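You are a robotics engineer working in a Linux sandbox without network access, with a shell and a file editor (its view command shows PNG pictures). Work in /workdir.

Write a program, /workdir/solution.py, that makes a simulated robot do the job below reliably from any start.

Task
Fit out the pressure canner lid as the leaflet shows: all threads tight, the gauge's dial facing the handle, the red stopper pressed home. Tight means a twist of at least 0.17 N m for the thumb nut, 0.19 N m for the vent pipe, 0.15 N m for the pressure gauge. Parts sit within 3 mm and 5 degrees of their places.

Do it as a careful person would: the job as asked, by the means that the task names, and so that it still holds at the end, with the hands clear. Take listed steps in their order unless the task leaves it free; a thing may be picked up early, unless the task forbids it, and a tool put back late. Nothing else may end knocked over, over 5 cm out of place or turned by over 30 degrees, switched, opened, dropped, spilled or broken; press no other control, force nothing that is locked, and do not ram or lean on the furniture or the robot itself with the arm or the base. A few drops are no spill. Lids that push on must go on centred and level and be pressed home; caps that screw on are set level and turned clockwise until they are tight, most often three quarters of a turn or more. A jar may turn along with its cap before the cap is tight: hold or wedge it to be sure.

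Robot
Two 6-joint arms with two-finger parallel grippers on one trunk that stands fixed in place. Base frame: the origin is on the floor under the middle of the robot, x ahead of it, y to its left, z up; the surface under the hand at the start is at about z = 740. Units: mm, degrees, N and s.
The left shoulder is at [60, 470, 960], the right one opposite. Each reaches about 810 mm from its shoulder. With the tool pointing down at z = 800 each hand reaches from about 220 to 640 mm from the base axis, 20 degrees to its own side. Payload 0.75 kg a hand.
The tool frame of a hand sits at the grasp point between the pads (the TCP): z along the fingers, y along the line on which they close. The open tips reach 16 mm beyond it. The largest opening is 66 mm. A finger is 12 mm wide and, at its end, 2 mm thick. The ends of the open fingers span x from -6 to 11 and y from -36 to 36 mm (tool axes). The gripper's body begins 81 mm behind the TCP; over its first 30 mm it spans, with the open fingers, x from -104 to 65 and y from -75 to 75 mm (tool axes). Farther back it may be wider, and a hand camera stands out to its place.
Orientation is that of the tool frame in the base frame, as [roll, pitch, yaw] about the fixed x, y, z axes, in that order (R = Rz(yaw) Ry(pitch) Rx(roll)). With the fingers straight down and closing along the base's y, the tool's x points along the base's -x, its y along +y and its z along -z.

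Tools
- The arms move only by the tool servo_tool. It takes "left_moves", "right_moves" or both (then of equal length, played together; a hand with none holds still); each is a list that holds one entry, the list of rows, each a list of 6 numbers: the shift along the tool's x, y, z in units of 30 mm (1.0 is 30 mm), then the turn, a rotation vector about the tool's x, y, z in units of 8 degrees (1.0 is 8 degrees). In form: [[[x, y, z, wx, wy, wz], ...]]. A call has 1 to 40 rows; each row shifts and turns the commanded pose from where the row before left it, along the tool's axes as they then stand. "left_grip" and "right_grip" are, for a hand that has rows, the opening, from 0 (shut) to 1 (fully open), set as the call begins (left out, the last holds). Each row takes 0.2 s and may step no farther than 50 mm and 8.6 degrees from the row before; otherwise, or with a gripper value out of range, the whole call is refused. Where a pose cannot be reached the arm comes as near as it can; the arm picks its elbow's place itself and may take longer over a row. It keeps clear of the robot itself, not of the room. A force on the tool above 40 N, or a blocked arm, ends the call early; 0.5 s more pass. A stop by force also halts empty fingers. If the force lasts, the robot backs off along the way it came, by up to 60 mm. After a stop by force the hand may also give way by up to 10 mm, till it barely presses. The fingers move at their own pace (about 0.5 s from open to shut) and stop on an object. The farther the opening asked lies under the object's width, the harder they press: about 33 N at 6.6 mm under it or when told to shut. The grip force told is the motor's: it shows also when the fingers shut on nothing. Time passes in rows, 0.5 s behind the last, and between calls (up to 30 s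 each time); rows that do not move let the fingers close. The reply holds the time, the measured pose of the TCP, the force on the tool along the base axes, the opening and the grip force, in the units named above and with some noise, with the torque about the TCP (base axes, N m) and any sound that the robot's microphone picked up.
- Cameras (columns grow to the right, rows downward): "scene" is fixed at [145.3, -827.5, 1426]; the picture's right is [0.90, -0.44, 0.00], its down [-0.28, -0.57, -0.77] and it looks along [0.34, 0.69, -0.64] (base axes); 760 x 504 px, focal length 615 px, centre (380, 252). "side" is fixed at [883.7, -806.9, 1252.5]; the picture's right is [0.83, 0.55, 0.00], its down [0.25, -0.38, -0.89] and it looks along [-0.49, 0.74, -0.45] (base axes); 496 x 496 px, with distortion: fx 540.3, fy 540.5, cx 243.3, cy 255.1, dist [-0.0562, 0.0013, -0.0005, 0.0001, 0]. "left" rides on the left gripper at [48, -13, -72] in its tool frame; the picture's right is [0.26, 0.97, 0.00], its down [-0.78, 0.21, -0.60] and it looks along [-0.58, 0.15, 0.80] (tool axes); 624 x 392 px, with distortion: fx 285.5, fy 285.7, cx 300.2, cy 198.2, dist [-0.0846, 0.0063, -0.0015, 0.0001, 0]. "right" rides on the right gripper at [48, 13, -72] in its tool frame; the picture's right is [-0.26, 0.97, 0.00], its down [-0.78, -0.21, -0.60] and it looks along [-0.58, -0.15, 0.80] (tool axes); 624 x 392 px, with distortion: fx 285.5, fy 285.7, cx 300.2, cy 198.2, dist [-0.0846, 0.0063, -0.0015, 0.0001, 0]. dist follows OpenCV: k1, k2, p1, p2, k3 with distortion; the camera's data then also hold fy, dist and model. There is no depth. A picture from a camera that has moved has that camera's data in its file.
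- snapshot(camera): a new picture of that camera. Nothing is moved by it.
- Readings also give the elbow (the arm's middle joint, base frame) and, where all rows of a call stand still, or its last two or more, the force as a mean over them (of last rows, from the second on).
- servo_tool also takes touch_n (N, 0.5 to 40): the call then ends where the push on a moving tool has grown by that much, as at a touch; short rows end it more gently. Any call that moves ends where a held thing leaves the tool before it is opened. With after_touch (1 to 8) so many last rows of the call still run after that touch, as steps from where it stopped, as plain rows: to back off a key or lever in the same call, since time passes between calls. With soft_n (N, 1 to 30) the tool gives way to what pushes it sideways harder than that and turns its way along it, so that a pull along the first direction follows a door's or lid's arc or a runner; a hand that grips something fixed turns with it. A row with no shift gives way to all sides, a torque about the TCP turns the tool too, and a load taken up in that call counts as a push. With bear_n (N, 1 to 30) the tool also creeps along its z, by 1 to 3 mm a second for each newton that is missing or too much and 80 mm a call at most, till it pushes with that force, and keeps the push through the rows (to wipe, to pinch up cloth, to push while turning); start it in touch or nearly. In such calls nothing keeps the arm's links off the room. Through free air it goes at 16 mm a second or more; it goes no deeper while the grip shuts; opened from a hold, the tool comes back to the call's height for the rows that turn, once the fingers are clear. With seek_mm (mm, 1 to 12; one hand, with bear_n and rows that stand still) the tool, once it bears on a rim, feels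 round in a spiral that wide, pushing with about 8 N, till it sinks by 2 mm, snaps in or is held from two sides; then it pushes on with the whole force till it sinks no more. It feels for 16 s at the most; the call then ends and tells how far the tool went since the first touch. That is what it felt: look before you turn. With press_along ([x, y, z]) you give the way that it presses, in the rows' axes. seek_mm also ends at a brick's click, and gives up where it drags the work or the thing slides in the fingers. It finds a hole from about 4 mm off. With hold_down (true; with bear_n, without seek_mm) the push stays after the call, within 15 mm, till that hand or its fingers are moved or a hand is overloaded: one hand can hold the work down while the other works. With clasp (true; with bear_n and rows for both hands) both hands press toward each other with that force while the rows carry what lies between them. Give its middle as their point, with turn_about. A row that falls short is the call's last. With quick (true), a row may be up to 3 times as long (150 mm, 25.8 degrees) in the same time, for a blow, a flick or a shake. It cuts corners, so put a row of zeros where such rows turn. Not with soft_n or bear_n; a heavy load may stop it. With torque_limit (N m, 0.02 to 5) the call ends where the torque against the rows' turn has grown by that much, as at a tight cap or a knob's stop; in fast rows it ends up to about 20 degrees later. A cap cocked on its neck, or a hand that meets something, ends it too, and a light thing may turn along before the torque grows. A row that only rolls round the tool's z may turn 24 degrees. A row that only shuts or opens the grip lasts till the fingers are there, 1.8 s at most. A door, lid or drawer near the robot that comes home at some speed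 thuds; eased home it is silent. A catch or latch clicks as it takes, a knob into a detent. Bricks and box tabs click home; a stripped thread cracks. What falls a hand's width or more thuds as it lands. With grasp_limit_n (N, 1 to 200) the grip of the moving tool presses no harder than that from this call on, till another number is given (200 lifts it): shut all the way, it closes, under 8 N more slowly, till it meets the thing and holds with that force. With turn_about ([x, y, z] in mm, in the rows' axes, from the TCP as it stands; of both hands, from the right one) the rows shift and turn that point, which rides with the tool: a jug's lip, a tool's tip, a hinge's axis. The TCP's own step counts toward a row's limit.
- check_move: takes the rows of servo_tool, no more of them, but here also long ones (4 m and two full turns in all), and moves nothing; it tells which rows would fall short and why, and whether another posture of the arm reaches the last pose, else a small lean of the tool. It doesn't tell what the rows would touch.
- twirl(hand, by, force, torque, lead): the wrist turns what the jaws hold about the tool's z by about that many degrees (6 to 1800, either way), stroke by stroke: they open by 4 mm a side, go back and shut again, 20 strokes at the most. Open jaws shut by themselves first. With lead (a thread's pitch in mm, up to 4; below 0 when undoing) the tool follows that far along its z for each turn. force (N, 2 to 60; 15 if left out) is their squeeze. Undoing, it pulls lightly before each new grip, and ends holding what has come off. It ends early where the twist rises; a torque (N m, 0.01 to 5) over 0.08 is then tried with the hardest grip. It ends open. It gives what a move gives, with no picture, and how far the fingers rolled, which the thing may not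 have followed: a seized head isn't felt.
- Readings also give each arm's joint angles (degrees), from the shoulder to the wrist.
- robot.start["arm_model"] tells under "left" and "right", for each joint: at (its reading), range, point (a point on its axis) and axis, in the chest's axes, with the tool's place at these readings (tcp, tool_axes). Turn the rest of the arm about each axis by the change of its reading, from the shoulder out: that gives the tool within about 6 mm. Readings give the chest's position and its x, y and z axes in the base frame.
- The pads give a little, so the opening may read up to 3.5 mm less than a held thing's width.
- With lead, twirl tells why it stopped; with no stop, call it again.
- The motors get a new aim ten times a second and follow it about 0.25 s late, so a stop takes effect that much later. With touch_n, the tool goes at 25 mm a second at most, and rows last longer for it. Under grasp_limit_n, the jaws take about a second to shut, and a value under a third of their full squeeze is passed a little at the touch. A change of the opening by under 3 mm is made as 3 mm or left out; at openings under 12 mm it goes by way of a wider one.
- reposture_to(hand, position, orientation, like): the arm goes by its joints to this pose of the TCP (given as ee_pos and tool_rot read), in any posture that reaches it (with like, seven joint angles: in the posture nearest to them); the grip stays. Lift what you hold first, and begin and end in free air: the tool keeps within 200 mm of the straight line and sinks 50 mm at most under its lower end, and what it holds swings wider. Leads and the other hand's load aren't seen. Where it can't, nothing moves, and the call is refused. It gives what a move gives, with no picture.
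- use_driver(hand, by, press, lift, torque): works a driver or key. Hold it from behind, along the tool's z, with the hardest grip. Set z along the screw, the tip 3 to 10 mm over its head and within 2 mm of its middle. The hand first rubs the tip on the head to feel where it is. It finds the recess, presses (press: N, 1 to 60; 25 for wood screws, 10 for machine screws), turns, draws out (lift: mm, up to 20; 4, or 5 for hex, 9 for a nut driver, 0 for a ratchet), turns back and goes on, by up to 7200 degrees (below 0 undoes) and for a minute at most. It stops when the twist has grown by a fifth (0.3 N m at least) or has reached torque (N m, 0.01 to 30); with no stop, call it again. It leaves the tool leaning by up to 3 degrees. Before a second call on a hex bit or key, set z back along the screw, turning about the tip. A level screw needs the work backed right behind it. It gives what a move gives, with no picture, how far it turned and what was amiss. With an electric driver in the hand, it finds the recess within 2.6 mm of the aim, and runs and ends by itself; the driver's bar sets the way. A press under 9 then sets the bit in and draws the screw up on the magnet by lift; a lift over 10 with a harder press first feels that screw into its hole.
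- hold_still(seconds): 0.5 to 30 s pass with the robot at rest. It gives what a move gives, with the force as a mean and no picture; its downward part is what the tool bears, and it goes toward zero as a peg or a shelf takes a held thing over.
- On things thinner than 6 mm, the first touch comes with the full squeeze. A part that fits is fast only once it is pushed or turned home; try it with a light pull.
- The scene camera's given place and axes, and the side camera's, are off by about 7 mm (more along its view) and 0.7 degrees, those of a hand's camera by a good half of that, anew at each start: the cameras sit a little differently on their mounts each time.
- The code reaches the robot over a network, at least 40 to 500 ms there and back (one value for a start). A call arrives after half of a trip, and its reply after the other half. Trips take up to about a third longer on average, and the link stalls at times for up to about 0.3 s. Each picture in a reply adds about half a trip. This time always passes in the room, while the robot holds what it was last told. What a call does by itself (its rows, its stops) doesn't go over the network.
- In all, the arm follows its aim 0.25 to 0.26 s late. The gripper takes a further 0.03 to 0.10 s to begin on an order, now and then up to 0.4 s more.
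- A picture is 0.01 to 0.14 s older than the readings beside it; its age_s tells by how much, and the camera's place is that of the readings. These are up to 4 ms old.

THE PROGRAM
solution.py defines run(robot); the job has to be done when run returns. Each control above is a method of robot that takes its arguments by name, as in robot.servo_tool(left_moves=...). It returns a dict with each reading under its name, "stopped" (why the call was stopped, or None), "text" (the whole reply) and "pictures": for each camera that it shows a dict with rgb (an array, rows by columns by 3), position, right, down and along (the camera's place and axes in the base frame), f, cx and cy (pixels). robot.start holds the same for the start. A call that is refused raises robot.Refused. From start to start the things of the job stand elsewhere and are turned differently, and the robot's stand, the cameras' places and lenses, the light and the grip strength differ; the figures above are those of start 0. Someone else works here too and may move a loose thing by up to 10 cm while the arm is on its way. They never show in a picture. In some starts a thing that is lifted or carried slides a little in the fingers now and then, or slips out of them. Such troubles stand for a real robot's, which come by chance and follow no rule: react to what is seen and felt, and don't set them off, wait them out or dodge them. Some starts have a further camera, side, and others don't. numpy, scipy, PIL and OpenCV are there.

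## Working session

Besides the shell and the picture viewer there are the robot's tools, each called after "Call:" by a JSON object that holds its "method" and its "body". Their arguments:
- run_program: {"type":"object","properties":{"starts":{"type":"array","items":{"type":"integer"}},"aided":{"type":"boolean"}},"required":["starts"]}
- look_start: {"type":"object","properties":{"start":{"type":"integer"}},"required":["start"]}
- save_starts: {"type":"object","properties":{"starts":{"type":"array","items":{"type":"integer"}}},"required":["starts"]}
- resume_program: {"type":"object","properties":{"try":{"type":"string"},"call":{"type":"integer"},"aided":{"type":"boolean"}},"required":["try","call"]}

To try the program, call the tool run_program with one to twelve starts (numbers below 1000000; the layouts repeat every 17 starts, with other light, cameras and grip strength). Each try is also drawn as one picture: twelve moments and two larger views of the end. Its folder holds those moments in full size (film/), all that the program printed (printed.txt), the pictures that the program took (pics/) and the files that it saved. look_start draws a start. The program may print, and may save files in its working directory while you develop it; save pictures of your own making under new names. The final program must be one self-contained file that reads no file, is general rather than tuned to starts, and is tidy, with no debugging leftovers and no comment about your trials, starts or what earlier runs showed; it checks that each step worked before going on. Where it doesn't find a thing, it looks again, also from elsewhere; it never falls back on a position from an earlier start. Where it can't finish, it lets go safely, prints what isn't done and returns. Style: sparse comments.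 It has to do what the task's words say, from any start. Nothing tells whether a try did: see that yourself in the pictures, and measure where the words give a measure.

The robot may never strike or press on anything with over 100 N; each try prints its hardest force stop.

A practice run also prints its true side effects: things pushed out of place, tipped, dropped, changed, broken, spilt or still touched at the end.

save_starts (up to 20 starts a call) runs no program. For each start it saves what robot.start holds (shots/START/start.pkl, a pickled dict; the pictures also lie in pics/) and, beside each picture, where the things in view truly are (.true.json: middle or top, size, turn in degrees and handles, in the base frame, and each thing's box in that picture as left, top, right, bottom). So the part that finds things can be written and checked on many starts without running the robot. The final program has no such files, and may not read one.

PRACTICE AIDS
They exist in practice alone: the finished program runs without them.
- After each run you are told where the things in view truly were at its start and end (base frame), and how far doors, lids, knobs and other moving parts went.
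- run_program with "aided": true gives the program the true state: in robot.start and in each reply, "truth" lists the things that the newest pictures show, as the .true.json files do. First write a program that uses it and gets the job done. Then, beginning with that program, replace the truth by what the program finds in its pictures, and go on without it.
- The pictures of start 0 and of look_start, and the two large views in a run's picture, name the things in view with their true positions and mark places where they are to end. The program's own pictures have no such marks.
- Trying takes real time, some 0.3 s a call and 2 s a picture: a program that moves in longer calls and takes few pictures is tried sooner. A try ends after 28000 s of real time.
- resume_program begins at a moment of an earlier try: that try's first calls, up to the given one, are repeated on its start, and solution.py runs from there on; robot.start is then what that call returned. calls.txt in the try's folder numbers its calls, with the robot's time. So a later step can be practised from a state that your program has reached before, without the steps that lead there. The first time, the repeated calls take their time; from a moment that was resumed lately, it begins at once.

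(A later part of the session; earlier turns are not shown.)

```bash
cd /workdir && cat src/h_plan.py src/i_bench.py
```

```text
# ---------------------------------------------------------------- choosing grasps

PAD = 1.5
BODY = [block((-108, 70), (-80, 80), (-115, -76), spacing=14), block((32, 66), (-30, 30), (-80, -57), spacing=10),
        rod(50, -250, -115, sides=8, spacing=30)]
PALM = np.array(list(itertools.product(range(-95, 60, 15), range(-60, 61, 15), [-76])))
PASSING, SET_DOWN, LID_MOVE = 6.0, 5.0, 6.0


@functools.lru_cache(None)
class Hand:
    """The room that a hand takes while it opens from a width."""

    def __init__(self, width):
        self.width, self.opening = width, min(width + 12, FULL_OPENING)
        self.shape = fingers(width, self.opening - width) + BODY
        self.points = np.vstack([edge_points(self.shape), PALM])

    def gap_to(self, other, tools):
        """The gap to another hand, for each of its poses in this hand's frame."""
        return np.minimum(gap(self.shape, apply(tools, other.points[::2])), gap(other.shape, apply(inverse(tools), self.points[::2])))


class Relief:
    """Tells how much room there is over a height map."""

    def __init__(self, heights):
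        self.tight, self.loose = (cv2.dilate(np.float32(heights), np.uint8(disc(r))) for r in (1.5, 5.5))
        self.wide = cv2.dilate(self.loose, np.ones((21, 21), np.uint8))

    def room(self, tools, points, margin='loose'):
        points = apply(tools, points)
        return (points[..., 2] - look_up(getattr(self, margin), points)).min(-1)

    def cost(self, tools, points):
        tight, loose = self.room(tools, points, 'tight'), self.room(tools, points)
        return np.where(tight < -0.7, np.inf, 0.5 * (2 - tight).clip(0) + 0.2 * (1 - loose).clip(0, 10))


class Grasp:
    """A way to hold a part, but for its spin about the part's axis."""

    def __init__(self, hold, rank, lean, depth):
        self.middle, closing, width = hold
        self.hand, self.lean, self.screws = Hand(width), abs(lean), rank == 0 and lean == 0
        self.tool = pose(self.middle, pointing_down(heading(closing) - 90, lean)) @ pose([-PAD, 0, -depth])
        self.cost = 0.3 * rank + 0.3 * (depth - 10.5)


@functools.lru_cache(None)
def grasps(kind):
    every = [Grasp(hold, rank, lean, depth) for rank, hold in enumerate(kind.holds)
             for lean in range(-180, 180, 15) for depth in (10.5, 13.5)]
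    return [g for g in every if gap(Hand(g.hand.width + 2).shape, apply(inverse(g.tool), kind.points)) > -0.3]


def passing_costs(kind, tool, hand):
    """For a hand that holds a part at this tool pose: the cost of each grasp of the other hand, and its pose."""
    quarters = kind.spins[::6] if kind.round else kind.spins
    if kind.round:
        quarters = spun(heading(tool[:3, 1]) - 90) @ quarters
    costs, poses = [], []
    for grasp in grasps(kind):
        tools, cost = quarters @ grasp.tool, np.full(len(quarters), np.inf)
        apart = tools[:, :3, 2] @ tool[:3, 2] < 0.3
        if apart.any():
            room = hand.gap_to(grasp.hand, inverse(tool) @ tools[apart])
            cost[apart] = np.where(room < 1.5, np.inf, PASSING + grasp.cost + 8 / room.clip(1, 12))
        costs.append(cost.min())
        poses.append(tools[cost.argmin()])
    return np.array(costs), poses


@functools.lru_cache(None)
def passing_table(kind):
    return np.array([passing_costs(kind, grasp.tool, grasp.hand)[0] for grasp in grasps(kind)])


def passed_on(kind, costs, times):
    """The least cost of each grasp of each arm, where the part may be taken anew so many times:
    from the other hand or, a nut, after it has been stood on something."""
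    stands = np.array([0 if kind is NUT and grasp.lean <= 45 else np.inf for grasp in grasps(kind)])
    for _ in range(times):
        stood = SET_DOWN + stands + min((own + stands).min() for own in costs.values())
        costs = {arm: np.min([own, stood, (passing_table(kind) + other).min(1)], 0)
                 for (arm, own), other in zip(costs.items(), reversed(costs.values()))}
    return costs


def reach_costs(arm, tools):
    """What speaks against each pose: lean, and the joints' ends, there and a little higher."""
    lean = np.degrees(np.arccos((-tools[..., 2, 2]).clip(-1, 1)))
    cost, some = np.full(lean.shape, np.inf), lean < 58
    if some.any():
        cost[some] = 2 * (arm.model.strain(tools[some]) + arm.model.strain(shifted(tools[some], 40 * EZ))) + (lean[some] / 30) ** 2
    return cost


def pose_costs(arm, tools, hand, relief):
    """The same, with the things in the way."""
    cost = reach_costs(arm, tools)
    some = np.isfinite(cost)
    if some.any():
        cost[some] += relief.cost(tools[some], hand.points)
    return cost


def level_frame(kind, place):
    """The pose of a part, a round one spun so that its y axis is level."""
    return pose(place[:3, 3], frame_along(place[:3, 2], EZ if tilt(place) % 180 > 3 else EX)) if kind.round else place


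def pick_options(arm, part, relief):
    """For each grasp: its least cost, and the tool's pose. The handle may be taken a little askew."""
    place, costs, poses = level_frame(part.kind, part.place), [], []
    banks = np.array([0, 6, -6, 12, -12, 17, -17] if part.kind is HANDLE else [0])
    for grasp in grasps(part.kind):
        askew = pose(grasp.middle, rot(np.outer(banks, EY))) @ pose(-np.array(grasp.middle))
        tools = place @ part.kind.spins[:, None] @ askew @ grasp.tool
        cost = pose_costs(arm, tools, grasp.hand, relief) + grasp.cost + np.abs(banks) / 3
        costs.append(cost.min())
        poses.append(tools.reshape(-1, 4, 4)[cost.argmin()])
    return np.array(costs), poses


def delivery_costs(arms, kind, goals, threaded, relief):
    """For each grasp of each arm, the cost of bringing a part to the best of its goals."""
    return {arm: np.array([pose_costs(arm, goals @ g.tool, g.hand, relief).min() if g.screws or not threaded else np.inf
                           for g in grasps(kind)]) for arm in arms}


def meeting(part, taker, taken, hands, lid, relief):
    """The pose of a held part at which the other arm can best take it; `taken` is that tool's pose on the part."""
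    giver, given = part.arm, inverse(part.in_hand)
    turns = np.array(list(itertools.product((0, -25, 25), (0, -25, 25), range(0, 360, 20))), float)
    ways = (rot(turns[:, :1] * EZ) @ rot(turns[:, 1:2] * EX) @ frame_along(giver.side * EY) @ rot(turns[:, 2:] * EZ)
            @ frame_along(taken[:3, 2] - given[:3, 2]).T)
    spots = np.array([[max(lid[0, 3] + ahead, 380), lid[1, 3] / 2, z] for ahead in (0, -50) for z in (860, 890, 920, 950, 990)])
    places = (pose(spots[:, None], ways) @ pose(-part.kind.middle)).reshape(-1, 4, 4)
    cost = places[:, 2, 3] / 60 + 2 * (places @ taken @ taker.model.mount())[:, 2, 2].clip(-0.3)
    for arm, grip, hand in zip((giver, taker), (given, taken), hands):
        for back in (0, 90):
            tools = places @ grip @ pose(-back * EZ)
            cost += 2 * arm.model.strain(tools)
            some = np.isfinite(cost)
            cost[some] += np.where(relief.room(tools[some], hand.points[::3]) < 20, np.inf, 0)
    return places[cost.argmin()] if np.isfinite(cost.min()) else None


def viewpoint(arms, point, relief, earlier, far=False):
    """An arm and a tool pose from which to see a point well, and from another side than the earlier views."""
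    turns = np.array([pointing_down(facing, lean) for facing in range(0, 360, 20) for lean in (0, 18, 36)])
    spots = np.array([[-8, 0, 60], [-25, 0, 90], [-70, 0, 110], [-130, 0, 150]])[2 * far:]
    tools = (pose(point, turns)[:, None] @ pose(-spots)).reshape(-1, 4, 4)
    costs = []
    for arm in arms:
        sight = (tools @ arm.model.mount())[:, :3, 3] - point
        line = point + unit(sight)[:, None] * np.arange(28, 130, 3)[:, None]
        cost = (2 * arm.model.strain(tools) + np.linalg.norm(sight, axis=1) / 40 + 8 * np.abs(unit(sight)[:, 2] - 0.78)
                + np.abs(arm.chain.solve(tools) - arm.q).max(1) / 150 + 5 * (line[..., 2] < look_up(relief.loose, line)).any(1))
        for view in earlier:
            cost += 12 * (unit(sight) @ unit(view.eye - point) - 0.6).clip(0) + 1.5 * (view.model is not arm.model)
        costs.append(np.where(relief.room(tools, Hand(FULL_OPENING).points[::2]) < 15, np.inf, cost))
    if not np.isfinite(np.min(costs)):
        raise Trouble('no camera can get a look there')
    which, best = np.unravel_index(np.argmin(costs), np.shape(costs))
    return arms[which], tools[best]


# ---------------------------------------------------------------- getting about, and looking

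PARK = (250, 450, 1030, 0, 0, 0)
# x, y, z, facing, lean and bank of the left hand; the right hand's are their mirror images.
SURVEY = [(340, 420, 970, -30, -10, -25), (380, 410, 990, -90, -25, -5), (420, 460, 980, -90, -5, -5),
          (520, 280, 980, -60, -30, 25), (490, 230, 950, -80, -15, 15), (450, 10, 930, -80, 35, -10),
          (260, 0, 970, -100, -15, 0), (380, 0, 1010, 30, -30, -25), (450, 160, 990, 50, -30, -10),
          (430, 330, 1010, 50, -25, -25), (250, 100, 980, -20, -5, -5), (230, 80, 960, 20, 35, -25)]


def mirrored(arm, x, y, z, facing, lean, bank):
    return pose([x, y * arm.side, z], rot(facing * arm.side * EZ) @ rot(bank * arm.side * EX) @ pointing_down(0, lean))


def back(distance):
    return pose(-distance * EZ)


def hide(view, shape, place):
    """Leaves out of a view what a shape covers."""
    view.clear, view.layers = view.clear & ~paint(view, shape, place, 4), None


class Bench:
    """Both arms in the scene."""

    def __init__(self, robot):
        self.arms, self.scene = [Arm(robot, hand) for hand in HANDS], Scene()

    def other(self, arm):
        return self.arms[arm is self.arms[0]]

    def held(self, arm):
        return next((part for part in self.scene.parts if part.arm is arm), None)

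    def relief(self, without=None):
        return Relief(self.scene.heights(without))

    def travel(self, arm, goal, opening=None, together=False):
        """Goes to a pose by the joints, as low as things and the other hand allow."""
        other, part, relief = self.other(arm), self.held(arm), self.relief()
        if not together:
            self.park(other)
        hand, end, ways = Hand(round(min(opening or arm.opening, 54))), arm.model.motor_angles(goal), []
        points = hand.points[::2] if part is None else np.vstack([hand.points[::2], apply(part.in_hand, part.kind.points)])
        for height in (0, 810, 840, 870, 900, 940, 990, 1060):
            corners = [arm.q, arm.lifted(arm.q, height), arm.lifted(end, height), end]
            legs = [(a, b) for a, b in zip(corners, corners[1:]) if np.any(a != b)]
            tools = np.array([arm.tool] + [arm.model.tool(q) for a, b in legs for q in arm.sweep(b, 15, a)])
            near, far = relief.room(tools, points), relief.room(tools, points, 'wide')
            gone, left = (np.linalg.norm(tools[:, :2, 3] - tools[k, :2, 3], axis=1) for k in (0, -1))
            room = np.where(np.minimum(gone, left) > 30, far - 14, near - np.minimum(np.where(gone < left, near[0], near[-1]) - 3, 10))
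            room = np.minimum(room, off_plank(tools) + 3)
            if not other.parked:
                apart = Hand(round(min(other.opening, 54))).gap_to(hand, inverse(other.tool) @ tools)
                room = np.minimum(room, apart - min(apart[0], apart[-1], 40) + 5)
            ways.append((room.min(), legs))
            if room.min() > 0:
                break
        room, legs = max(ways, key=lambda way: way[0])
        note('travel' if room > 0 else 'TIGHT WAY', arm.hand, height, room, goal[:3, 3], end)
        arm.parked = False
        arm.follow([q for a, b in legs for q in arm.sweep(b, 35, a) + [b]], opening, anchor=True)

    def park(self, arm):
        if not arm.parked:
            self.travel(arm, mirrored(arm, *PARK), together=True)
            arm.parked = True

    def look(self, arm):
        view = arm.look()
        mask_fingers(view, 5)
        return view

    def look_round(self):
        """Views of the whole table from both hands."""
        views = []
        for arm in self.arms:
            for place in SURVEY:
                self.travel(arm, mirrored(arm, *place), None if self.held(arm) else FULL_OPENING)
                views.append(self.look(arm))
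                views[-1].reading = np.array(arm.reply[arm.hand + '_ee_pos'])
                if self.held(arm):
                    hide(views[-1], self.held(arm).kind.shape, arm.tool @ self.held(arm).in_hand)
        self.park(self.arms[1])
        return views

    def calibrate(self, views):
        for arm in self.arms:
            own = [view for view in views if view.model is arm.model]
            arm.model.camera_offset = np.mean([view.given[:3, 3] - view.reading for view in own], 0)
        for view in views:
            view.update()
        points, seen = feature_tracks(views, [cv2.erode(view.clear, np.uint8(disc(7))) > 0 for view in views])
        if len(points) < 60:
            raise Trouble('the cameras see too little to be calibrated')
        misses = adjust(views, points, seen)
        note('calibrated', len(points), np.median(misses), (misses < 1.2).mean())
        if np.median(misses) > 1:
            raise Trouble('the views do not agree')
        for arm in self.arms:
            arm.model.grey = middle_grey([view for view in views if view.model is arm.model])

    def close_looks(self, point, count=2, arms=None):
        views, relief = [], self.relief()
        for _ in range(count):
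            arm, tool = viewpoint(arms or [a for a in self.arms if not self.held(a)], point, relief, views)
            self.travel(arm, tool, None if self.held(arm) else FULL_OPENING)
            views.append(self.look(arm))
            if self.held(arm):
                hide(views[-1], self.held(arm).kind.shape, arm.tool @ self.held(arm).in_hand)
        return views

    def locate(self, part):
        """Sees closely how a loose part lies. Where it is not as last seen, looks around there, then everywhere."""
        scene, kind = self.scene, part.kind
        for attempt in range(5):
            if part.place is None:
                scene.read(self.look_round())
                if part.place is None:
                    continue
            last, mark = part.middle, apply(part.place, kind.mark)
            views = self.close_looks(last)
            ground = look_up(raised(scene.ground, moved(LID_BODY, scene.lid)), mark)
            known = search(kind.shape, [part.place], views, 4, 3, 5)
            place, score = search_part(kind, mark[:2], ground, views)
            note('locate', kind.name, known[1], score, apply(known[0] - part.place, kind.middle), tilt(part.place), tilt(known[0]), tilt(place))
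            if known[1] > score - 0.03:
                place, score = right_way_round(kind, known[0], views), known[1]
            part.place = place if score > 0.85 * kind.sure else None
            if part.place is not None:
                return views
            if attempt < 3:
                self.look_near(part, last, views)
        raise Trouble('the %s is not to be found' % kind.name)

    def look_near(self, part, point, views=()):
        """Looks for a lost part around a point."""
        views, relief = list(views), self.relief()
        for turn in (0, 90, 180, 270):
            spot = np.r_[point[:2], BOARD_Z] + 45 * bearing(turn)
            arm, tool = viewpoint([a for a in self.arms if not self.held(a)], spot, relief, views[-1:], far=True)
            self.travel(arm, tool, FULL_OPENING)
            views.append(self.look(arm))
        self.scene.find(part.kind, views, point)

    def sight_lid(self, views, point):
        """Tells whether the lid is found in views, near where it was."""
        scene, shape = self.scene, self.scene.lid_shape()
        place, share = fit_lid(shape, scene.lid, views, point, 7, 5)
        if share < 0.58:
            wide = fit_lid(shape, scene.lid, views, point, 28, 30)[0]
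            place, share = max((place, share), fit_lid(shape, wide, views, point, 4, 5), key=lambda f: f[1])
        note('lid', share, apply(place - scene.lid, point), turn_between(place, scene.lid))
        if share > 0.45:
            scene.place_lid(place)
        return share > 0.45

    def find_lid(self, point=LID_TOP * EZ, arms=None):
        views = self.close_looks(apply(self.scene.lid, point), 2, arms)
        if not self.sight_lid(views, point):
            self.scene.read(self.look_round())
        return views

    def check_hold(self, part, view):
        """Sees how a part sits in the fingers, where it may have slid or swung."""
        arm, kind = part.arm, part.kind
        pad, axes = apply(view.tool, [PAD, 0, 11]), view.tool[:3, :3]
        shifts = lattice(steps(8, 1), [0], steps(8, 1) + 2) @ axes.T
        banks = (0, -6, 6, -12, 12, -17, 17) if kind is HANDLE else (0,)
        starts = [turned(view.tool @ part.in_hand, axes @ [bank, swing, 0], pad)
                  for bank in banks for swing in (0, -7, 7, -15, 15, -25, 25)]
        scores = np.array([match(kind.shape, start, view, shifts) for start in starts])
        starts = starts[:1] + [shifted(starts[k], shifts[scores[k].argmax()]) for k in np.argsort(-scores.max(1))[:2]]
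        found = []
        for start in starts:
            place, share, _ = fit(kind.shape, start, [view], (3, 0.6, 3, 2, 5, 1.5), axes=axes)
            found.append((share / 2 + match(kind.shape, place, view)[0] + 0.04 * (start is starts[0]), place))
        score, place = max(found, key=lambda f: f[0])
        note('hold', kind.name, score, apply(inverse(view.tool) @ place, kind.middle), apply(inverse(view.tool) @ place - part.in_hand, kind.middle), rotvec(axes.T @ place[:3, :3] @ part.in_hand[:3, :3].T), arm.opening)
        if score > 0.4:
            part.in_hand = inverse(view.tool) @ place
        part.place = view.tool @ part.in_hand
        keep(view, kind.shape, part.place)
```

```bash
cd /workdir && cat src/j_handling.py src/k_fitting.py
```

```text
# ---------------------------------------------------------------- picking up and passing on

def pinched(kind, place, grasp):
    """A part's pose in the hand once the fingers have centred and squared it; `place` is that before."""
    closing = place[:3, :3] @ grasp.tool[:3, 1]
    if kind.round:
        closing = unit(EY - place[1, 2] * place[:3, 2])
    middle = apply(place, grasp.middle)
    return shifted(turned(place, np.degrees(cross(closing * np.sign(closing[1]), EY)), middle), -middle[1] * EY)


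def respun(kind, place, like):
    """A part's pose, with the spin that a symmetric part leaves open set as in another pose."""
    turn = heading(place[:3, :3].T @ like[:3, 0])
    return place @ spun(turn if kind.round else 180.0 * (abs(turn) > 90))


def along_sight(place, view, point, height):
    """A pose, shifted along the line of sight until one of its points is at this height."""
    point = apply(place, point)
    return shifted(place, (point - view.eye) * (height - point[2]) / (point - view.eye)[2])


class Handling(Bench):
    """Gets a part into a hand that can bring it to its goal."""

    def fetch(self, part, goals, threaded):
        kind = part.kind
        for _ in range(6):
            if not part.arm:
                self.pick(part, goals, threaded)
            arm, given, relief = part.arm, inverse(part.in_hand), self.relief()
            direct, lean = pose_costs(arm, goals @ given, part.hand, relief).min(), angle_between(given[:3, 2], -EZ)
            if threaded and (lean > 12 or norm(apply(given, 11 * EZ)[:2]) > 7):
                direct = np.inf
            note('direct', arm.hand, direct, lean)
            if direct < SET_DOWN + 1:
                return
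            delivery = delivery_costs(self.arms, kind, goals, threaded, relief)
            taker = min(self.arms, key=lambda a: delivery[a].min())
            stood = SET_DOWN + delivery[taker].min() if kind is NUT and lean < 52 else np.inf
            costs, poses = passing_costs(kind, given, part.hand)
            costs += passed_on(kind, delivery, 1)[self.other(arm)]
            worthwhile = [k for k in np.argsort(costs)[:8] if costs[k] < min(direct, stood)]
            if not any(self.hand_over(part, grasps(kind)[k], poses[k]) for k in worthwhile):
                if direct <= min(stood, 30):
                    return
                self.put_down(part, taker)
        raise Trouble('the %s cannot be brought into a fitting grasp' % kind.name)

    def pick(self, part, goals, threaded):
        kind, views = part.kind, self.locate(part)
        relief = self.relief(part)
        options = {arm: pick_options(arm, part, relief) for arm in self.arms}
        onward = passed_on(kind, delivery_costs(self.arms, kind, goals, threaded, relief), 2)
        costs = np.array([options[arm][0] + onward[arm] for arm in self.arms])
        which, k = np.unravel_index(costs.argmin(), costs.shape)
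        arm, cost = self.arms[which], costs.min()
        if not np.isfinite(cost):
            raise Trouble('no grasp gets the %s to its place' % kind.name)
        grasp, grip = grasps(kind)[k], inverse(part.place) @ options[arm][1][k]
        note('pick', kind.name, arm.hand, cost, grasp.middle, 'lean', angle_between((part.place @ grip)[:3, 2], -EZ), angle_between(grip[:3, 2], -EZ))
        self.travel(arm, part.place @ grip @ back(30), grasp.hand.opening + 6)
        view = self.look(arm)
        place, score = search(kind.shape, [part.place], [view], 4, 0, 1)
        place = along_sight(place, view, kind.middle, part.middle[2])
        if score < 0.6 * kind.sure:
            raise Trouble('the %s is no longer where it was' % kind.name)
        place = fit(kind.shape, shifted(part.place, apply(place - part.place, kind.middle)), [view], (2, 2, 0.1, 0.3, 0.3, 2), REACHES[2:])[0]
        note('last look', score, apply(place - part.place, kind.middle), turn_between(place, part.place))
        part.place = respun(kind, place, part.place) if kind.round else place
        keep(view, kind.shape, part.place)
        self.take(arm, part, grasp, part.place @ grip)
        up = list(arm.line(shifted(arm.tool, 25 * EZ), 7))
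        arm.follow(up + arm.sweep(arm.lifted(up[-1], arm.tool[2, 3] + 45), 12, up[-1]), rest=1)
        self.check_hold(part, self.look(arm))

    def close_on(self, arm, grasp, tool, name):
        """Goes round a thing with open fingers, and shuts them. Returns the tool's pose before that."""
        arm.move(tool @ back(12), 8, grasp.hand.opening)
        arm.settle(tool @ back(12), 12 * EZ, 1.5, 3, 2)
        arm.move(tool, 4, free=False)
        arm.settle(tool, 12 * EZ, 1.3, 1.5, 2)
        if norm(apply(arm.tool - tool, 12 * EZ)) > 6:
            raise Trouble('the fingers do not get round the %s' % name)
        before = arm.tool
        arm.grip(0)
        note('shut', apply(inverse(tool) @ before, 12 * EZ) - 12 * EZ, arm.opening, grasp.hand.width)
        if not -5 < arm.opening - grasp.hand.width < 3:
            arm.grip(grasp.hand.opening)
            arm.move(tool @ back(35), 8)
            raise Trouble('the fingers did not close on the %s' % name)
        return before

    def take(self, arm, part, grasp, tool):
        tool = self.close_on(arm, grasp, tool, part.kind.name)
        part.arm, part.hand, part.in_hand = arm, grasp.hand, pinched(part.kind, inverse(tool) @ part.place, grasp)

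    def release(self, part, distance=40):
        arm = part.arm
        arm.grip(part.hand.opening)
        part.arm, part.place = None, arm.tool @ part.in_hand
        arm.move(arm.tool @ back(distance), 8, free=False)

    def hand_over(self, part, grasp, taken):
        """Passes a part to the other hand, which sees for itself where the part is."""
        giver, taker, kind = part.arm, self.other(part.arm), part.kind
        place = meeting(part, taker, taken, (part.hand, grasp.hand), self.scene.lid, self.relief())
        if place is None:
            return False
        note('hand over', kind.name, giver.hand, place[:3, 3], grasp.middle, angle_between(taken[:3, 2], -EZ), angle_between(taken[:3, 2], inverse(part.in_hand)[:3, 2]))
        self.travel(giver, place @ inverse(part.in_hand))
        self.check_hold(part, self.look(giver))
        shape = kind.shape + moved(fingers(giver.opening), inverse(part.in_hand))
        self.travel(taker, part.place @ taken @ back(90), grasp.hand.opening + 6, together=True)
        # A first view with the wrist turned aside gives the depth.
        asides = part.place @ taken @ back(90) @ spun(np.array([90.0, -90, 60, -60, 30, -30, 0]))
        free = np.isfinite(taker.model.strain(asides)) & (part.hand.gap_to(grasp.hand, inverse(giver.tool) @ asides) > 20)
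        free &= (self.relief().room(asides, grasp.hand.points) > 12) & (np.abs(taker.chain.solve(asides)[:, 5] - taker.q[5]) < 120)
        taker.move(asides[free.argmax() if free.any() else -1], 20, rest=1)
        views = [self.look(taker)]
        taker.move(part.place @ taken @ back(90), 20)
        taker.anchor()
        for distance, reach in ((55, 13), (28, 3)):
            taker.move(part.place @ taken @ back(distance), 12, rest=1)
            views.append(self.look(taker))
            place, score = search(shape, [part.place], views, reach, reach, 1.5)
            note('sees', score, apply(place - part.place, kind.middle), turn_between(place, part.place), free)
            keep(views[-1], shape, place)
            if score < 0.4:
                raise Trouble('the %s is not seen in the other hand' % kind.name)
            part.place = respun(kind, place, part.place)
        opening = part.hand.opening
        self.take(taker, part, grasp, part.place @ taken)
        giver.grip(opening)
        giver.move(giver.tool @ back(80), 10)
        self.park(giver)
        self.check_hold(part, self.look(taker))
        return True

    def put_down(self, part, taker):
        """Lays a held part, upright if that can be, on a flat spot where the taker can get it from above."""
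        arm, kind, scene, relief = part.arm, part.kind, self.scene, self.relief()
        heights, size = relief.tight[::CELL, ::CELL], np.ptp(kind.points, axis=0).max() / 2
        high, low = (pick(heights, footprint=disc((size + more) / CELL))
                     for pick, more in ((ndimage.maximum_filter, 22), (ndimage.minimum_filter, 8)))
        flat = (ndimage.binary_erosion(scene.table, iterations=15) & (high - low < 1.5) & (high < TABLE_Z + 45))[::3, ::3]
        spots = level(heights)[::3, ::3][flat]
        given, places = inverse(part.in_hand), []
        for rest in kind.rests:
            attitudes = pose(rotation=rot(rest * EY)) @ kind.spins
            attitude = attitudes[(attitudes @ given)[:, 2, 2].argmin()] @ pose(-kind.middle)
            places.append(spun(np.arange(0.0, 360, 30)) @ shifted(attitude, -apply(attitude, kind.points)[:, 2].min() * EZ))
        places = pose(spots)[:, None] @ np.vstack(places)
        above = pose(spots + 20 * EZ)[:, None] @ spun(np.arange(0.0, 360, 60)) @ pose(rotation=pointing_down(0))
        cost = (reach_costs(arm, places @ given) + reach_costs(taker, above).min(1)[:, None].clip(max=20)
                + 4 * (places[..., 2, 2] < 0.9) + np.linalg.norm(spots - scene.lid[:3, 3], axis=1)[:, None] / 200)
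        places = places.reshape(-1, 4, 4)[np.argsort(cost, None)[:200]]
        cost = np.sort(cost, None)[:200] + relief.cost(shifted(places, 3 * EZ) @ given, part.hand.points)
        if not np.isfinite(cost.min(initial=np.inf)):
            raise Trouble('there is no room to put the %s down' % kind.name)
        place = places[cost.argmin()]
        note('put down', kind.name, cost.min(), place[:3, 3], tilt(place))
        self.travel(arm, shifted(place, 25 * EZ) @ given)
        self.check_hold(part, self.look(arm))
        arm.move(shifted(place, 6 * EZ) @ inverse(part.in_hand), 6)
        arm.move(shifted(place, -2 * EZ) @ inverse(part.in_hand), 2.5, free=False)
        self.release(part)


# ---------------------------------------------------------------- fitting parts to the lid

class Site:
    """Where a part goes. The heights are those of its foot: as it meets the lid, as far as it slides, and when it is home."""

    def __init__(self, name, kind, at, entry, slid, home, twist=0.0):
        self.name, self.kind, self.twist = name, kind, twist
        self.entry, self.slid, self.home = entry, slid, home
        self.spot = np.array([at[0], at[1], 0.0])

    def at(self, height):
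        return pose(self.spot + height * EZ)


PIPE_TOP = 47.0 + PIPE.height
SITES = [Site('handle', HANDLE, (0, 0), STUDS[0][2], LID_TOP, LID_TOP),
         Site('first thumb nut', NUT, STUDS[0], STUDS[0][2], 76.0, 70.3, 0.17),
         Site('second thumb nut', NUT, STUDS[1], STUDS[1][2], 76.0, 70.3, 0.17),
         Site('washer of the vent', WASHER, VENT_PORT, VENT_PORT[2], 45.0, BOSS_TOP),
         Site('washer of the gauge', WASHER, GAUGE_PORT, GAUGE_PORT[2], 45.0, BOSS_TOP),
         Site('vent pipe', PIPE, VENT_PORT, VENT_PORT[2], 51.5, 47.0, 0.19),
         Site('gauge', GAUGE, GAUGE_PORT, GAUGE_PORT[2], 51.5, 47.0, 0.15),
         Site('stopper', STOPPER, SAFETY_PORT, SAFETY_PORT[2], 42.0, 38.0),
         Site('regulator', REGULATOR, VENT_PORT, PIPE_TOP, 66.0, 66.0),
         Site('first weight ring', RING, VENT_PORT, 112.0, 72.0, 71.0),
         Site('second weight ring', RING, VENT_PORT, 112.0, 82.0, 81.0)]
STROKE = 150.0


def screwing_grasp(kind):
    """A nut is taken high up, clear of the post under it."""
    return max((g for g in grasps(kind) if g.screws), key=lambda g: g.cost if kind is NUT else -g.cost)


class Fitting(Handling):
    """Puts a held part on its site."""

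    def goals(self, site):
        return self.scene.lid @ site.at(site.slid) @ site.kind.spins

    def height(self, arm, in_hand):
        """That of a part's foot on the lid."""
        return (arm.tool @ in_hand)[2, 3] - self.scene.lid[2, 3]

    def insert(self, part, site):
        """Slides a part on as far as it goes by itself."""
        arm, scene, goals = part.arm, self.scene, self.goals(site)
        cost = pose_costs(arm, goals @ inverse(part.in_hand), part.hand, self.relief())
        above = shifted(goals, (site.entry - site.slid + 25) * EZ) @ inverse(part.in_hand)
        cost += arm.model.strain(above)
        if site.twist:
            cost += np.abs(arm.chain.solve(above)[:, 5] - 0.75 * STROKE * arm.side) / 100
        spin = part.kind.spins[cost.argmin()]

        def tool(height, aside=0 * EZ):
            return shifted(scene.lid @ site.at(height) @ spin @ inverse(part.in_hand), aside)

        self.travel(arm, tool(site.entry + 28))
        inside = max(site.slid, site.entry - 6)
        for attempt in range(9):
            if attempt % 3 == 0:
                arm.move(tool(site.entry + 22), 8, rest=1)
                view = self.look(arm)
                self.check_hold(part, view)
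                hide(view, part.kind.shape, part.place)
                if not self.sight_lid([view], site.spot + site.entry * EZ):
                    self.find_lid(arms=[arm])
                    raise Trouble('the lid is no longer where it was')
                keep(view, scene.lid_shape(), scene.lid)
            aside = 1.2 * bearing(heading(arm.tool[:3, 0]) + 137.5 * attempt) * (attempt % 3 > 0)
            foot = part.in_hand[:3, 3]
            arm.move(tool(site.entry + 5, aside), 5)
            arm.settle(tool(site.entry + 3.5, aside), foot, 0.6, 2.0)
            trace = [apply(arm.tool - tool(site.entry), foot)]
            for height in np.linspace(site.entry + 1, inside - 3, 4):
                arm.move(tool(height, aside), 2, free=False)
                trace.append(apply(arm.tool - tool(site.entry), foot))
            note('insert', site.name, attempt, *trace, arm.force)
            if self.height(arm, part.in_hand) < (site.entry + inside) / 2:
                break
        else:
            arm.move(tool(site.entry + 25), 8)
            raise Trouble('the %s does not go on' % site.name)
        for height in np.arange(site.slid - 2.5, inside - 4, 8)[::-1]:
            arm.move(tool(height), 3, free=False)
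            note('  down', height, apply(arm.tool - tool(0), foot), arm.force)
        return spin

    def leave(self, part, site):
        """Lets go of a part that is on its site."""
        arm = part.arm
        arm.grip(part.hand.opening)
        on_lid = inverse(self.scene.lid) @ arm.tool @ part.in_hand
        part.arm, part.on_lid = None, site.at(max(on_lid[2, 3], site.home)) @ spun(heading(on_lid[:3, 0]))
        self.scene.place_lid(self.scene.lid)
        arm.move(arm.tool @ back(40), 8, free=False)

    def turn(self, arm, site, in_hand):
        """One stroke of the wrist. Tells whether the thread came tight."""
        trace, free = [], []
        while arm.side * arm.aim[5] > -STROKE:
            twist = arm.torque[2]
            near = self.height(arm, in_hand) < site.home + 2.5
            arm.roll(min(3 if twist > 0.16 else 15 if near else 45, STROKE + arm.side * arm.aim[5] + 0.01), 10)
            trace.append('%d:%.2f' % (-arm.side * arm.q[5], arm.torque[2]) + sounds(arm.reply))
            if arm.torque[2] > 0.33:
                break
        note('stroke', self.height(arm, in_hand), arm.opening, *trace)
        return arm.torque[2] > 0.33

    def regrip(self, arm, part, site, near=True):
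        """Takes a part that is on its thread from straight above, with the wrist wound back."""
        scene, kind = self.scene, part.kind
        grasp = screwing_grasp(kind)
        grip = grasp.tool @ pose((PAD - 0.5) * EX)
        spins = spun(np.arange(0.0, 360, 5 if kind.round else 180))
        rolls = arm.side * arm.chain.solve(part.place @ spins @ grip)[:, 5]
        spin = spins[np.where(rolls < STROKE + 5, rolls, -999).argmax()]
        clear = 0 if kind.round else kind.height - grasp.middle[2] + 14
        above = part.place @ spin @ grip @ back(clear + 8)
        if near:
            above = arm.model.motor_angles(above)
            arm.follow([np.r_[above[:5], arm.q[5]]], free=False)
            arm.roll(arm.side * (arm.aim[5] - above[5]))
            arm.anchor()
        else:
            self.travel(arm, above @ back(30), grasp.hand.opening + 6)
        view = self.look(arm)
        if not self.sight_lid([view], part.on_lid[:3, 3]):
            raise Trouble('the lid is no longer where it was')
        place, share, _ = fit(kind.shape, part.place, [view], (0.3, 0.3, 2, 0.3, 0.3, 0.01 if kind.round else 8))
        note('regrip', share, inverse(scene.lid)[:3] @ place[:, 3] - site.spot, heading((inverse(scene.lid) @ place)[:3, 0]))
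        keep(view, kind.shape, place)
        part.on_lid = site.at(np.clip(place[2, 3] - scene.lid[2, 3], site.home, site.slid)) @ spun(heading(place[:3, 0]) - heading(scene.lid[:3, 0]))
        part.place = scene.lid @ part.on_lid
        tool = part.place @ spin @ grip
        arm.move(tool, 5, grasp.hand.opening)
        arm.settle(tool, 12 * EZ, 1.0, 1.5, 3)
        in_hand = inverse(arm.tool) @ part.place
        if not -5 < arm.grip(0) - grasp.hand.width < 3:
            raise Trouble('the fingers did not close on the %s' % site.name)
        return in_hand, grasp.hand, clear

    def screw(self, part, site):
        arm, scene = part.arm, self.scene
        if arm:
            in_hand, hand, clear = part.in_hand, part.hand, 0 if part.kind.round else 38
            part.arm, part.on_lid = None, site.at(site.slid)
        else:
            self.find_lid(part.on_lid[:3, 3])
            tools = self.goals(site) @ screwing_grasp(part.kind).tool
            arm = min(self.arms, key=lambda a: reach_costs(a, tools).min())
            in_hand, hand, clear = self.regrip(arm, part, site, near=False)
        for stroke in range(16):
            tight = self.turn(arm, site, in_hand)
            arm.relax()
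            arm.grip(hand.opening + 6)
            on_lid = inverse(scene.lid) @ arm.tool @ in_hand
            part.on_lid = site.at(on_lid[2, 3]) @ spun(heading(on_lid[:3, 0]))
            scene.place_lid(scene.lid)
            if tight:
                arm.move(arm.tool @ back(45), 8, free=False)
                return
            if clear:
                arm.move(arm.tool @ back(clear), 8, free=False)
            in_hand, hand, clear = self.regrip(arm, part, site)
        raise Trouble('the %s does not come tight' % site.name)

    def press(self, part, site):
        """Pushes a part home with the shut fingertips."""
        scene, relief = self.scene, self.relief(part)
        top, hand = site.spot + (part.on_lid[2, 3] + part.kind.height) * EZ, Hand(0)
        turns = np.array([pointing_down(facing, lean) for facing in range(0, 360, 15) for lean in (0, -12, 12, -24, 24)])
        tips = pose(top, turns) @ pose([-2.3, 0, -15.7])
        costs = np.array([pose_costs(arm, scene.lid @ tips, hand, relief) for arm in self.arms])
        if not np.isfinite(costs.min()):
            raise Trouble('no hand can press the %s' % site.name)
        which, k = np.unravel_index(costs.argmin(), costs.shape)
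        arm, tip = self.arms[which], tips[k]
        self.travel(arm, shifted(scene.lid @ tip, 30 * EZ), 0.0)
        if not self.sight_lid([self.look(arm)], top):
            raise Trouble('the lid is no longer where it was')
        tool = scene.lid @ tip
        arm.move(shifted(tool, 5 * EZ), 6)
        arm.settle(shifted(tool, 4 * EZ), 15 * EZ, 0.8, 2)
        arm.move(shifted(tool, -1 * EZ), 2, free=False)
        for force in (4, 8, 12, 16, 20, 23, 26, 29, 32):
            q = arm.model.motor_angles(shifted(tool, (arm.tool[2, 3] - tool[2, 3]) * EZ))
            arm.send([q + arm.friction.lead(q, np.sign(arm.bend(q, -EZ))) + arm.bend(q, -force * EZ)] * 2)
            note('press', force, apply(arm.tool - tool, 15.7 * EZ), arm.force)
            if norm(arm.force) > 33:
                break
        arm.send([arm.aim + share * (arm.resting() - arm.aim) for share in (0.3, 0.6, 1)])
        arm.move(shifted(arm.tool, 40 * EZ), 8, free=False)
```

```bash
cd /workdir && cat src/l_staging.py src/m_job.py dev/rec.py dev/e14.py dev/n.sh dev/show.py dev/ed.py dev/mk.sh; ls; ls runs 2>/dev/null | tail -20
```

```text
# ---------------------------------------------------------------- sliding the lid within reach

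LID_DRAG, LID_TWIST = 4.0, 0.38
PRYING = 4.2  # degrees that the handle twists in the fingers for each mm that it pries them open


def near_enough(lid, goal, distance, angle):
    return norm((lid - goal)[:2, 3]) < distance and turn_between(lid, goal) < angle


def lid_way(start, goal):
    """Poses in small steps; the lid is turned at that end of its way which is nearer to the robot."""
    shift, turn = (goal - start)[:3, 3] * [1, 1, 0], wrap(heading(goal[:3, 0]) - heading(start[:3, 0]))
    slides = [(shift / count, 0) for count in [int(np.ceil(norm(shift) / 14))] for _ in range(count) if norm(shift) > 8]
    turns = [(0 * EZ, turn / count) for count in [int(np.ceil(abs(turn) / 10))] for _ in range(count) if abs(turn) > 4]
    way = [start]
    for step, angle in slides + turns if shift[0] < 0 else turns + slides:
        way.append(shifted(way[-1], step) @ spun(angle))
    return np.array(way)


class Staging(Fitting):
    """Drags the lid by its handle where a site is out of an arm's reach."""

    def stations(self, home):
        """The lid's pose, then those that it can be slid to without touching anything or tipping off the table."""
        scene = self.scene
        heights = raised(scene.ground, scene.loose_shape())[::CELL, ::CELL]
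        under = np.linalg.norm(GRID - scene.lid[:2, 3], axis=2) < LID_RADIUS
        room = CELL * ndimage.distance_transform_edt(under | (heights < heights.min() + 3))
        inland = CELL * ndimage.distance_transform_edt(np.maximum.accumulate(scene.table, 0))
        spots = []
        for shift in itertools.product(range(0, -121, -30), range(-40, 41, 20), [0]):
            line = np.linspace(scene.lid[:2, 3], home[:2, 3] + shift[:2], 12)
            cells = tuple(np.rint((line - CORNER) / CELL).astype(int).T)
            if room[cells].min() > min(LID_RADIUS + 10, room[cells][0] - 2) and inland[cells][-1] > 100:
                spots.append(shifted(home, np.array(shift)))
        return np.array([scene.lid] + [spot @ spun(turn) for spot in spots for turn in np.arange(0.0, 360, 30)])

    def site_costs(self, site, part, lids):
        """What it costs to fit a part, for each pose of the lid."""
        kind, relief = site.kind, self.relief(part)
        fetch = passed_on(kind, {arm: pick_options(arm, part, relief)[0] for arm in self.arms}, 2)
        goals = (lids @ site.at(site.slid))[:, None] @ kind.spins[::2 if kind.round else 1]
        costs = [np.full(len(lids), 60.0)]
        for arm, cost in fetch.items():
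            leans = {}
            for k in np.argsort(cost)[:np.isfinite(cost).sum()]:
                grasp = grasps(kind)[k]
                if grasp.screws or not site.twist:
                    leans.setdefault(grasp.lean, (grasp.tool, cost[k]))
            costs += [cost + reach_costs(arm, goals @ tool).min(1) for lean, (tool, cost) in leans.items() if lean < 58]
        return np.min(costs, 0)

    def stage(self, work, home):
        """Moves the lid if that pays for the work that is left: pairs of site and part."""
        lids = self.stations(home)
        ahead = np.array([0 if near_enough(lid, home, 35, 20) else LID_MOVE for lid in lids])
        for site, part in reversed([pair for pair in work if pair[1].place is not None]):
            ahead = np.minimum(ahead, ahead.min() + LID_MOVE) + self.site_costs(site, part, lids)
        moves = np.array([LID_MOVE + norm((lid - lids[0])[:3, 3]) / 100 + turn_between(lid, lids[0]) / 120 for lid in lids])
        best = (ahead + moves * (np.arange(len(lids)) > 0)).argmin()
        note('stage', len(lids), ahead[0], ahead[best], (lids[best] - home)[:2, 3], heading((inverse(home) @ lids[best])[:3, 0]))
        if best:
            self.move_lid(lids[best], 12, 7)

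    def move_lid(self, goal, distance, angle):
        for _ in range(6):
            self.find_lid()
            if near_enough(self.scene.lid, goal, distance, angle):
                return
            self.drag(lid_way(self.scene.lid, goal))

    def drag(self, way):
        """Takes the handle, and draws the lid as far along a way as one grasp allows."""
        scene = self.scene
        handle = next(part for part in scene.parts if part.kind is HANDLE)
        relief = self.relief(handle)
        bare, choices = Relief(scene.ground), []
        for arm, grasp, spin in itertools.product(self.arms, grasps(HANDLE), HANDLE.spins):
            grip = handle.on_lid @ spin @ grasp.tool
            if not any(grasp.middle[:2]) and grip[2, 2] < -0.6 and not self.held(arm):
                costs = pose_costs(arm, way @ grip, grasp.hand, bare)
                count = int(np.argmax(np.r_[costs, np.inf] > 7))
                if count > 1:
                    cost = costs[:count].mean() + relief.cost(way[0] @ grip, grasp.hand.points) + grasp.cost
                    choices.append((cost + 3 * (count < len(way)) - 4 * count / len(way), arm, grasp, grip, count))
        cost, arm, grasp, grip, count = min(choices, key=lambda choice: choice[0], default=[np.inf] * 5)
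        if not np.isfinite(cost):
            raise Trouble('the lid cannot be slid')
        note('drag', arm.hand, cost, count, len(way), angle_between(grip[:3, 2], -EZ))
        self.travel(arm, scene.lid @ grip @ back(35), grasp.hand.opening + 6)
        if not self.sight_lid([self.look(arm)], grip[:3, 3]):
            raise Trouble('the lid is no longer where it was')
        self.close_on(arm, grasp, scene.lid @ grip, 'handle')
        grip, lag, shut, twist = inverse(scene.lid) @ arm.tool, np.zeros(6), arm.opening, 0.0
        for start, goal in zip(way, way[1:count]):
            shift, turn = (goal - start)[:3, 3], np.sign(round(heading((inverse(start) @ goal)[:3, 0])))
            path = arm.line(goal @ spun(twist) @ grip, 8)
            arm.follow(path, free=False, extra=arm.bend(path[-1], LID_DRAG * unit(shift), LID_TWIST * turn) + lag)
            lag = np.clip(lag + 0.4 * (path[-1] - arm.q), -3, 3)
            twist = (turn or np.sign(twist)) * max(arm.opening - shut, 0) * PRYING
            scene.place_lid(upright(arm.tool @ inverse(grip)) @ spun(-twist))
            scene.lid[2, 3] = way[0, 2, 3]
            note('  dragged', (scene.lid - goal)[:3, 3], heading((inverse(goal) @ scene.lid)[:3, 0]), tilt(arm.tool @ inverse(grip)), arm.opening)
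        arm.relax()
        arm.grip(grasp.hand.opening + 6)
        scene.place_lid(scene.lid)
        arm.move(arm.tool @ back(45), 8, free=False)


# ---------------------------------------------------------------- the job

class Job(Staging):
    """Works through the leaflet's steps."""

    def __init__(self, robot):
        super().__init__(robot)
        self.home, self.fitted, self.done = None, {}, []

    def survey(self):
        for arm in self.arms:
            arm.anchor()
        views = self.look_round()
        self.calibrate(views)
        self.scene.read(views)
        self.home = self.scene.lid

    def work_left(self):
        """The open sites in their order, each with a part. Of two like steps, the easier comes first."""
        sites = [site for site in SITES if site not in self.done]
        begun = [(site, self.fitted[site]) for site in sites if site in self.fitted and self.fitted[site].on_lid is not None]
        parts = [part for part in self.scene.parts if part.on_lid is None]
        pairs = [(site, part) for site in sites[:1 + (sites[0].kind in (NUT, WASHER))] for part in parts
                 if part.kind is site.kind is sites[0].kind]

        def cost(pair):
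            site, part = pair
            if part.place is None:
                return np.inf
            return self.site_costs(site, part, self.scene.lid[None])[0] - 100 * bool(part.arm)

        work = begun or [min(pairs, key=cost) if len(pairs) > 1 else pairs[0]]
        for site in sites:
            if site is not work[0][0]:
                work.append((site, next(p for p in parts if p.kind is site.kind and p not in dict(work).values())))
        return work

    def step(self):
        work = self.work_left()
        site, part = work[0]
        self.fitted[site] = part
        note('STEP', site.name)
        if part.on_lid is None:
            if self.done and not part.arm:
                self.stage(work, self.home)
            self.fetch(part, self.goals(site), site.twist > 0)
            stash(self, 'held ' + site.name)
            self.insert(part, site)
        if site.twist:
            self.screw(part, site)
        else:
            self.leave(part, site)
        if site.kind is STOPPER:
            self.press(part, site)
        self.verify(part, site)
        self.done.append(site)
        stash(self, 'done ' + site.name)

    def verify(self, part, site):
        """Looks whether a part sits on its site."""
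        on_lid, part.on_lid = part.on_lid, None
        part.place = self.scene.lid @ on_lid
        views = self.find_lid(apply(on_lid, part.kind.middle))
        place, score = search(part.kind.shape, [self.scene.lid @ on_lid], views, 2, 6, 3)
        seen = inverse(self.scene.lid) @ place
        for view in views:
            keep(view, part.kind.shape, place)
        note('VERIFY', site.name, score, seen[:3, 3] - site.spot, tilt(seen), heading(seen[:3, 0]), 'felt', on_lid[2, 3])
        part.on_lid = site.at(seen[2, 3]) @ spun(heading(seen[:3, 0]))
        self.scene.place_lid(self.scene.lid)

    def recover(self):
        """Frees both hands after trouble, and keeps hold of a loose part."""
        lost = []
        for arm in sorted(self.arms, key=lambda a: bool(self.held(a))):
            part = self.held(arm)
            arm.send([arm.aim])
            if part and abs(arm.opening - part.hand.width) > 6:
                lost.append((part, arm.tool[:3, 3]))
                part.arm = part.place = part = None
            if not arm.parked:
                arm.relax()
                if not part:
                    arm.grip(arm.opening + 16)
                away = 25 * EZ if part else -25 * arm.tool[:3, 2]
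                arm.follow(arm.line(shifted(arm.tool, away), 8), free=False)
                arm.follow(arm.sweep(arm.lifted(arm.q, arm.tool[2, 3] + 30), 12), free=False)
            if not arm.aim_known:
                arm.anchor()
        for part, point in lost:
            self.look_near(part, point)


import pickle, time, traceback
class Rec:
    def __init__(s, robot):
        s.r=robot; s.start=robot.start; s.Refused=robot.Refused; s.log=[]; s.n=0; s.notes=[]; s.clock=0; s.lines=[]; s.kept=[]
    def __getattr__(s, name):
        def f(**k):
            s.n+=1
            r=getattr(s.r,name)(**k)
            d={a:b for a,b in r.items() if a not in('pictures',)}
            d['pictures']={c:{a:b for a,b in p.items() if a!='rgb'} for c,p in r.get('pictures',{}).items()}
            s.log.append((name,k,d)); s.lastreply=r; s.clock=r.get('clock',s.clock)
            if r.get('stopped') or sounds(r): note('!!',r.get('stopped'),sounds(r))
            return r
        return f
    def save(s):
        pickle.dump(dict(log=s.log,notes=s.notes,kept=s.kept,start={a:b for a,b in s.start.items() if a!='pictures'}),open('log.pkl','wb'))
        open('notes.txt','w').write('\n'.join(s.lines)+'\n')
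REC=None
def fmt(x):
    if isinstance(x,(float,np.floating)): return '%.2f'%x
    if isinstance(x,np.ndarray): return '['+' '.join('%.1f'%v for v in x.ravel())+']'
    return str(x)
def note(*a):
    t=' '.join(map(fmt,a))
    if REC is None: print(t)
    else: REC.lines.append('#%d %.0fs %s'%(REC.n,REC.clock,t))
def keep(view,shape,place):
    if REC is not None: REC.kept.append((REC.n,view.project(apply(place,outline(shape,apply(inverse(place),view.eye))[0])).astype(np.float32),place,view.camera))
def sounds(reply):
    return ''.join(l for l in reply['text'].split('\n') if 'sound' in l.lower() or 'heard' in l.lower())
def stash(b,tag):
    """state for resuming"""
    robots=[a.robot for a in b.arms]; replies=[a.reply for a in b.arms]
    st=dict(arms=[dict(values=a.model.values,off=a.model.camera_offset,grey=a.model.grey,band=a.friction.band.copy(),aim=a.aim.copy(),parked=a.parked) for a in b.arms],
            lid=b.scene.lid,parts=[(p.place,p.on_lid,p.arm and p.arm.hand,p.in_hand,p.hand and p.hand.width) for p in b.scene.parts],home=getattr(b,'home',None))
    if not any(n[1]=='ground' for n in REC.notes): REC.notes.append((REC.n,'ground',b.scene.ground.astype(np.float16),b.scene.table))
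    REC.notes.append((REC.n,'state',tag,st)); note('== state',tag)
np.set_printoptions(precision=2,suppress=True,linewidth=220)
def run(robot):
    global REC
    r=REC=Rec(robot); t=time.time()
    try: experiment(r)
    except Exception: note(traceback.format_exc()); print(traceback.format_exc()[-700:])
    finally: r.save(); print('calls',r.n,'clock %.0f real %.0f cpu %.0f'%(r.clock,time.time()-t,time.process_time()))
def experiment(r):
    b=Job(r); b.survey(); stash(b,'read'); bad=0
    while len(b.done)<len(SITES) and bad<4:
        try: b.step()
        except Trouble as e:
            note('TROUBLE',e); print(len(b.done),e); bad+=1; b.recover()
    print('done',len(b.done))
    if not near_enough(b.scene.lid,b.home,35,20): b.move_lid(b.home,20,12)
    for a in b.arms: b.park(a)
#!/bin/bash
# n.sh run_start pattern [width]
f=/workdir/runs/${1/_/_start}/notes.txt
grep -E "${2:-.}" $f | grep -vE ' travel | == state' | sed -E 's/ [0-9]+s / /; s/(stroke [0-9.]+ [0-9.]+ [^ ]+ ).*(( [^ ]+){5})$/\1..\2/' | cut -c1-${3:-200}
# show.py run cols scale call[:half] ...   pictures with the kept overlays; half = crop about the overlay
import sys,glob,pickle,cv2,numpy as np,os
sys.path.insert(0,'/workdir/dev')
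from mont import mont
run=sys.argv[1]; cols=int(sys.argv[2]); size=int(sys.argv[3]); ims=[]; cache={}
for a in sys.argv[4:]:
    if '_' in a: run=a; continue
    d=glob.glob('/workdir/runs/'+run.replace('_','_start'))[0]
    if d not in cache: cache[d]=pickle.load(open(d+'/log.pkl','rb'))
    L=cache[d]; shots=[n+1 for n,l in enumerate(L['log']) for c in l[2]['pictures']]
    pngs=[f for f in sorted(glob.glob(d+'/pics/*.png'),key=lambda f:int(os.path.basename(f).split('_')[0])) if not os.path.basename(f).startswith('000')]
    mode=a[-1] if a[-1] in 'cdnm' else ''; n=int(a.rstrip('cdnm')); k=max(i for i,s in enumerate(shots) if s<=n); n=shots[k]
    im=cv2.imread(pngs[k]); K=[x[1] for x in L['kept'] if x[0]==n]
    if mode in('c','d','m') and K:
        u=K[0]; c=(u.min(0)+u.max(0))/2; h=max((u.max(0)-u.min(0)).max()*(0.8 if mode!='d' else 1.6),40); s=size/(2*h); w=hh=size
    else: c=np.array([312,196.]); s=size/624; w,hh=size,int(392*s)
    M=np.array([[-s,0,w/2+s*c[0]],[0,-s,hh/2+s*c[1]]]); im=cv2.warpAffine(im,M,(w,hh),flags=cv2.INTER_CUBIC)
    if mode not in('n','m'):
        for u,col in zip(K,[(255,0,255),(0,255,0),(0,200,255)]*3):
            for x in u@M[:,:2].T+M[:,2]:
                if np.abs(x).max()<5000: cv2.circle(im,tuple(np.round(x*8).astype(int).tolist()),5,col,-1,cv2.LINE_AA,3)
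    cv2.putText(im,run+' #%d'%n,(3,14),0,0.5,(0,0,255),1,cv2.LINE_AA); ims.append(im)
mont(ims,cols,'/workdir/v/a.png')
import re
def sub(f,a,b):
    f='/workdir/src/'+[x for x in __import__('os').listdir('/workdir/src') if x.startswith(f)][0]
    s=open(f).read(); assert s.count(a)==1,(f,s.count(a),a); open(f,'w').write(s.replace(a,b))
def between(f,a,b,new):
    """replaces from a up to (not including) b; b None = to the end"""
    f='/workdir/src/'+[x for x in __import__('os').listdir('/workdir/src') if x.startswith(f)][0]
    s=open(f).read(); assert s.count(a)==1,(f,s.count(a),a); i=s.index(a); j=len(s) if b is None else s.index(b,i+1); open(f,'w').write(s[:i]+new+s[j:])
#!/bin/bash
cd /workdir; cat src/*.py dev/rec.py "$@" > solution.py; python3 -c "import ast;ast.parse(open('solution.py').read())"
dev
pics
runs
shots
solution.py
src
start0
v
015_start14
015_start15
015_start16
015_start7
016_start7
017_start7
018_start1
018_start13
018_start15
018_start7
019_start13
020_start13
021_start1
021_start13
021_start15
021_start7
022_start1
022_start13
022_start15
022_start7
```

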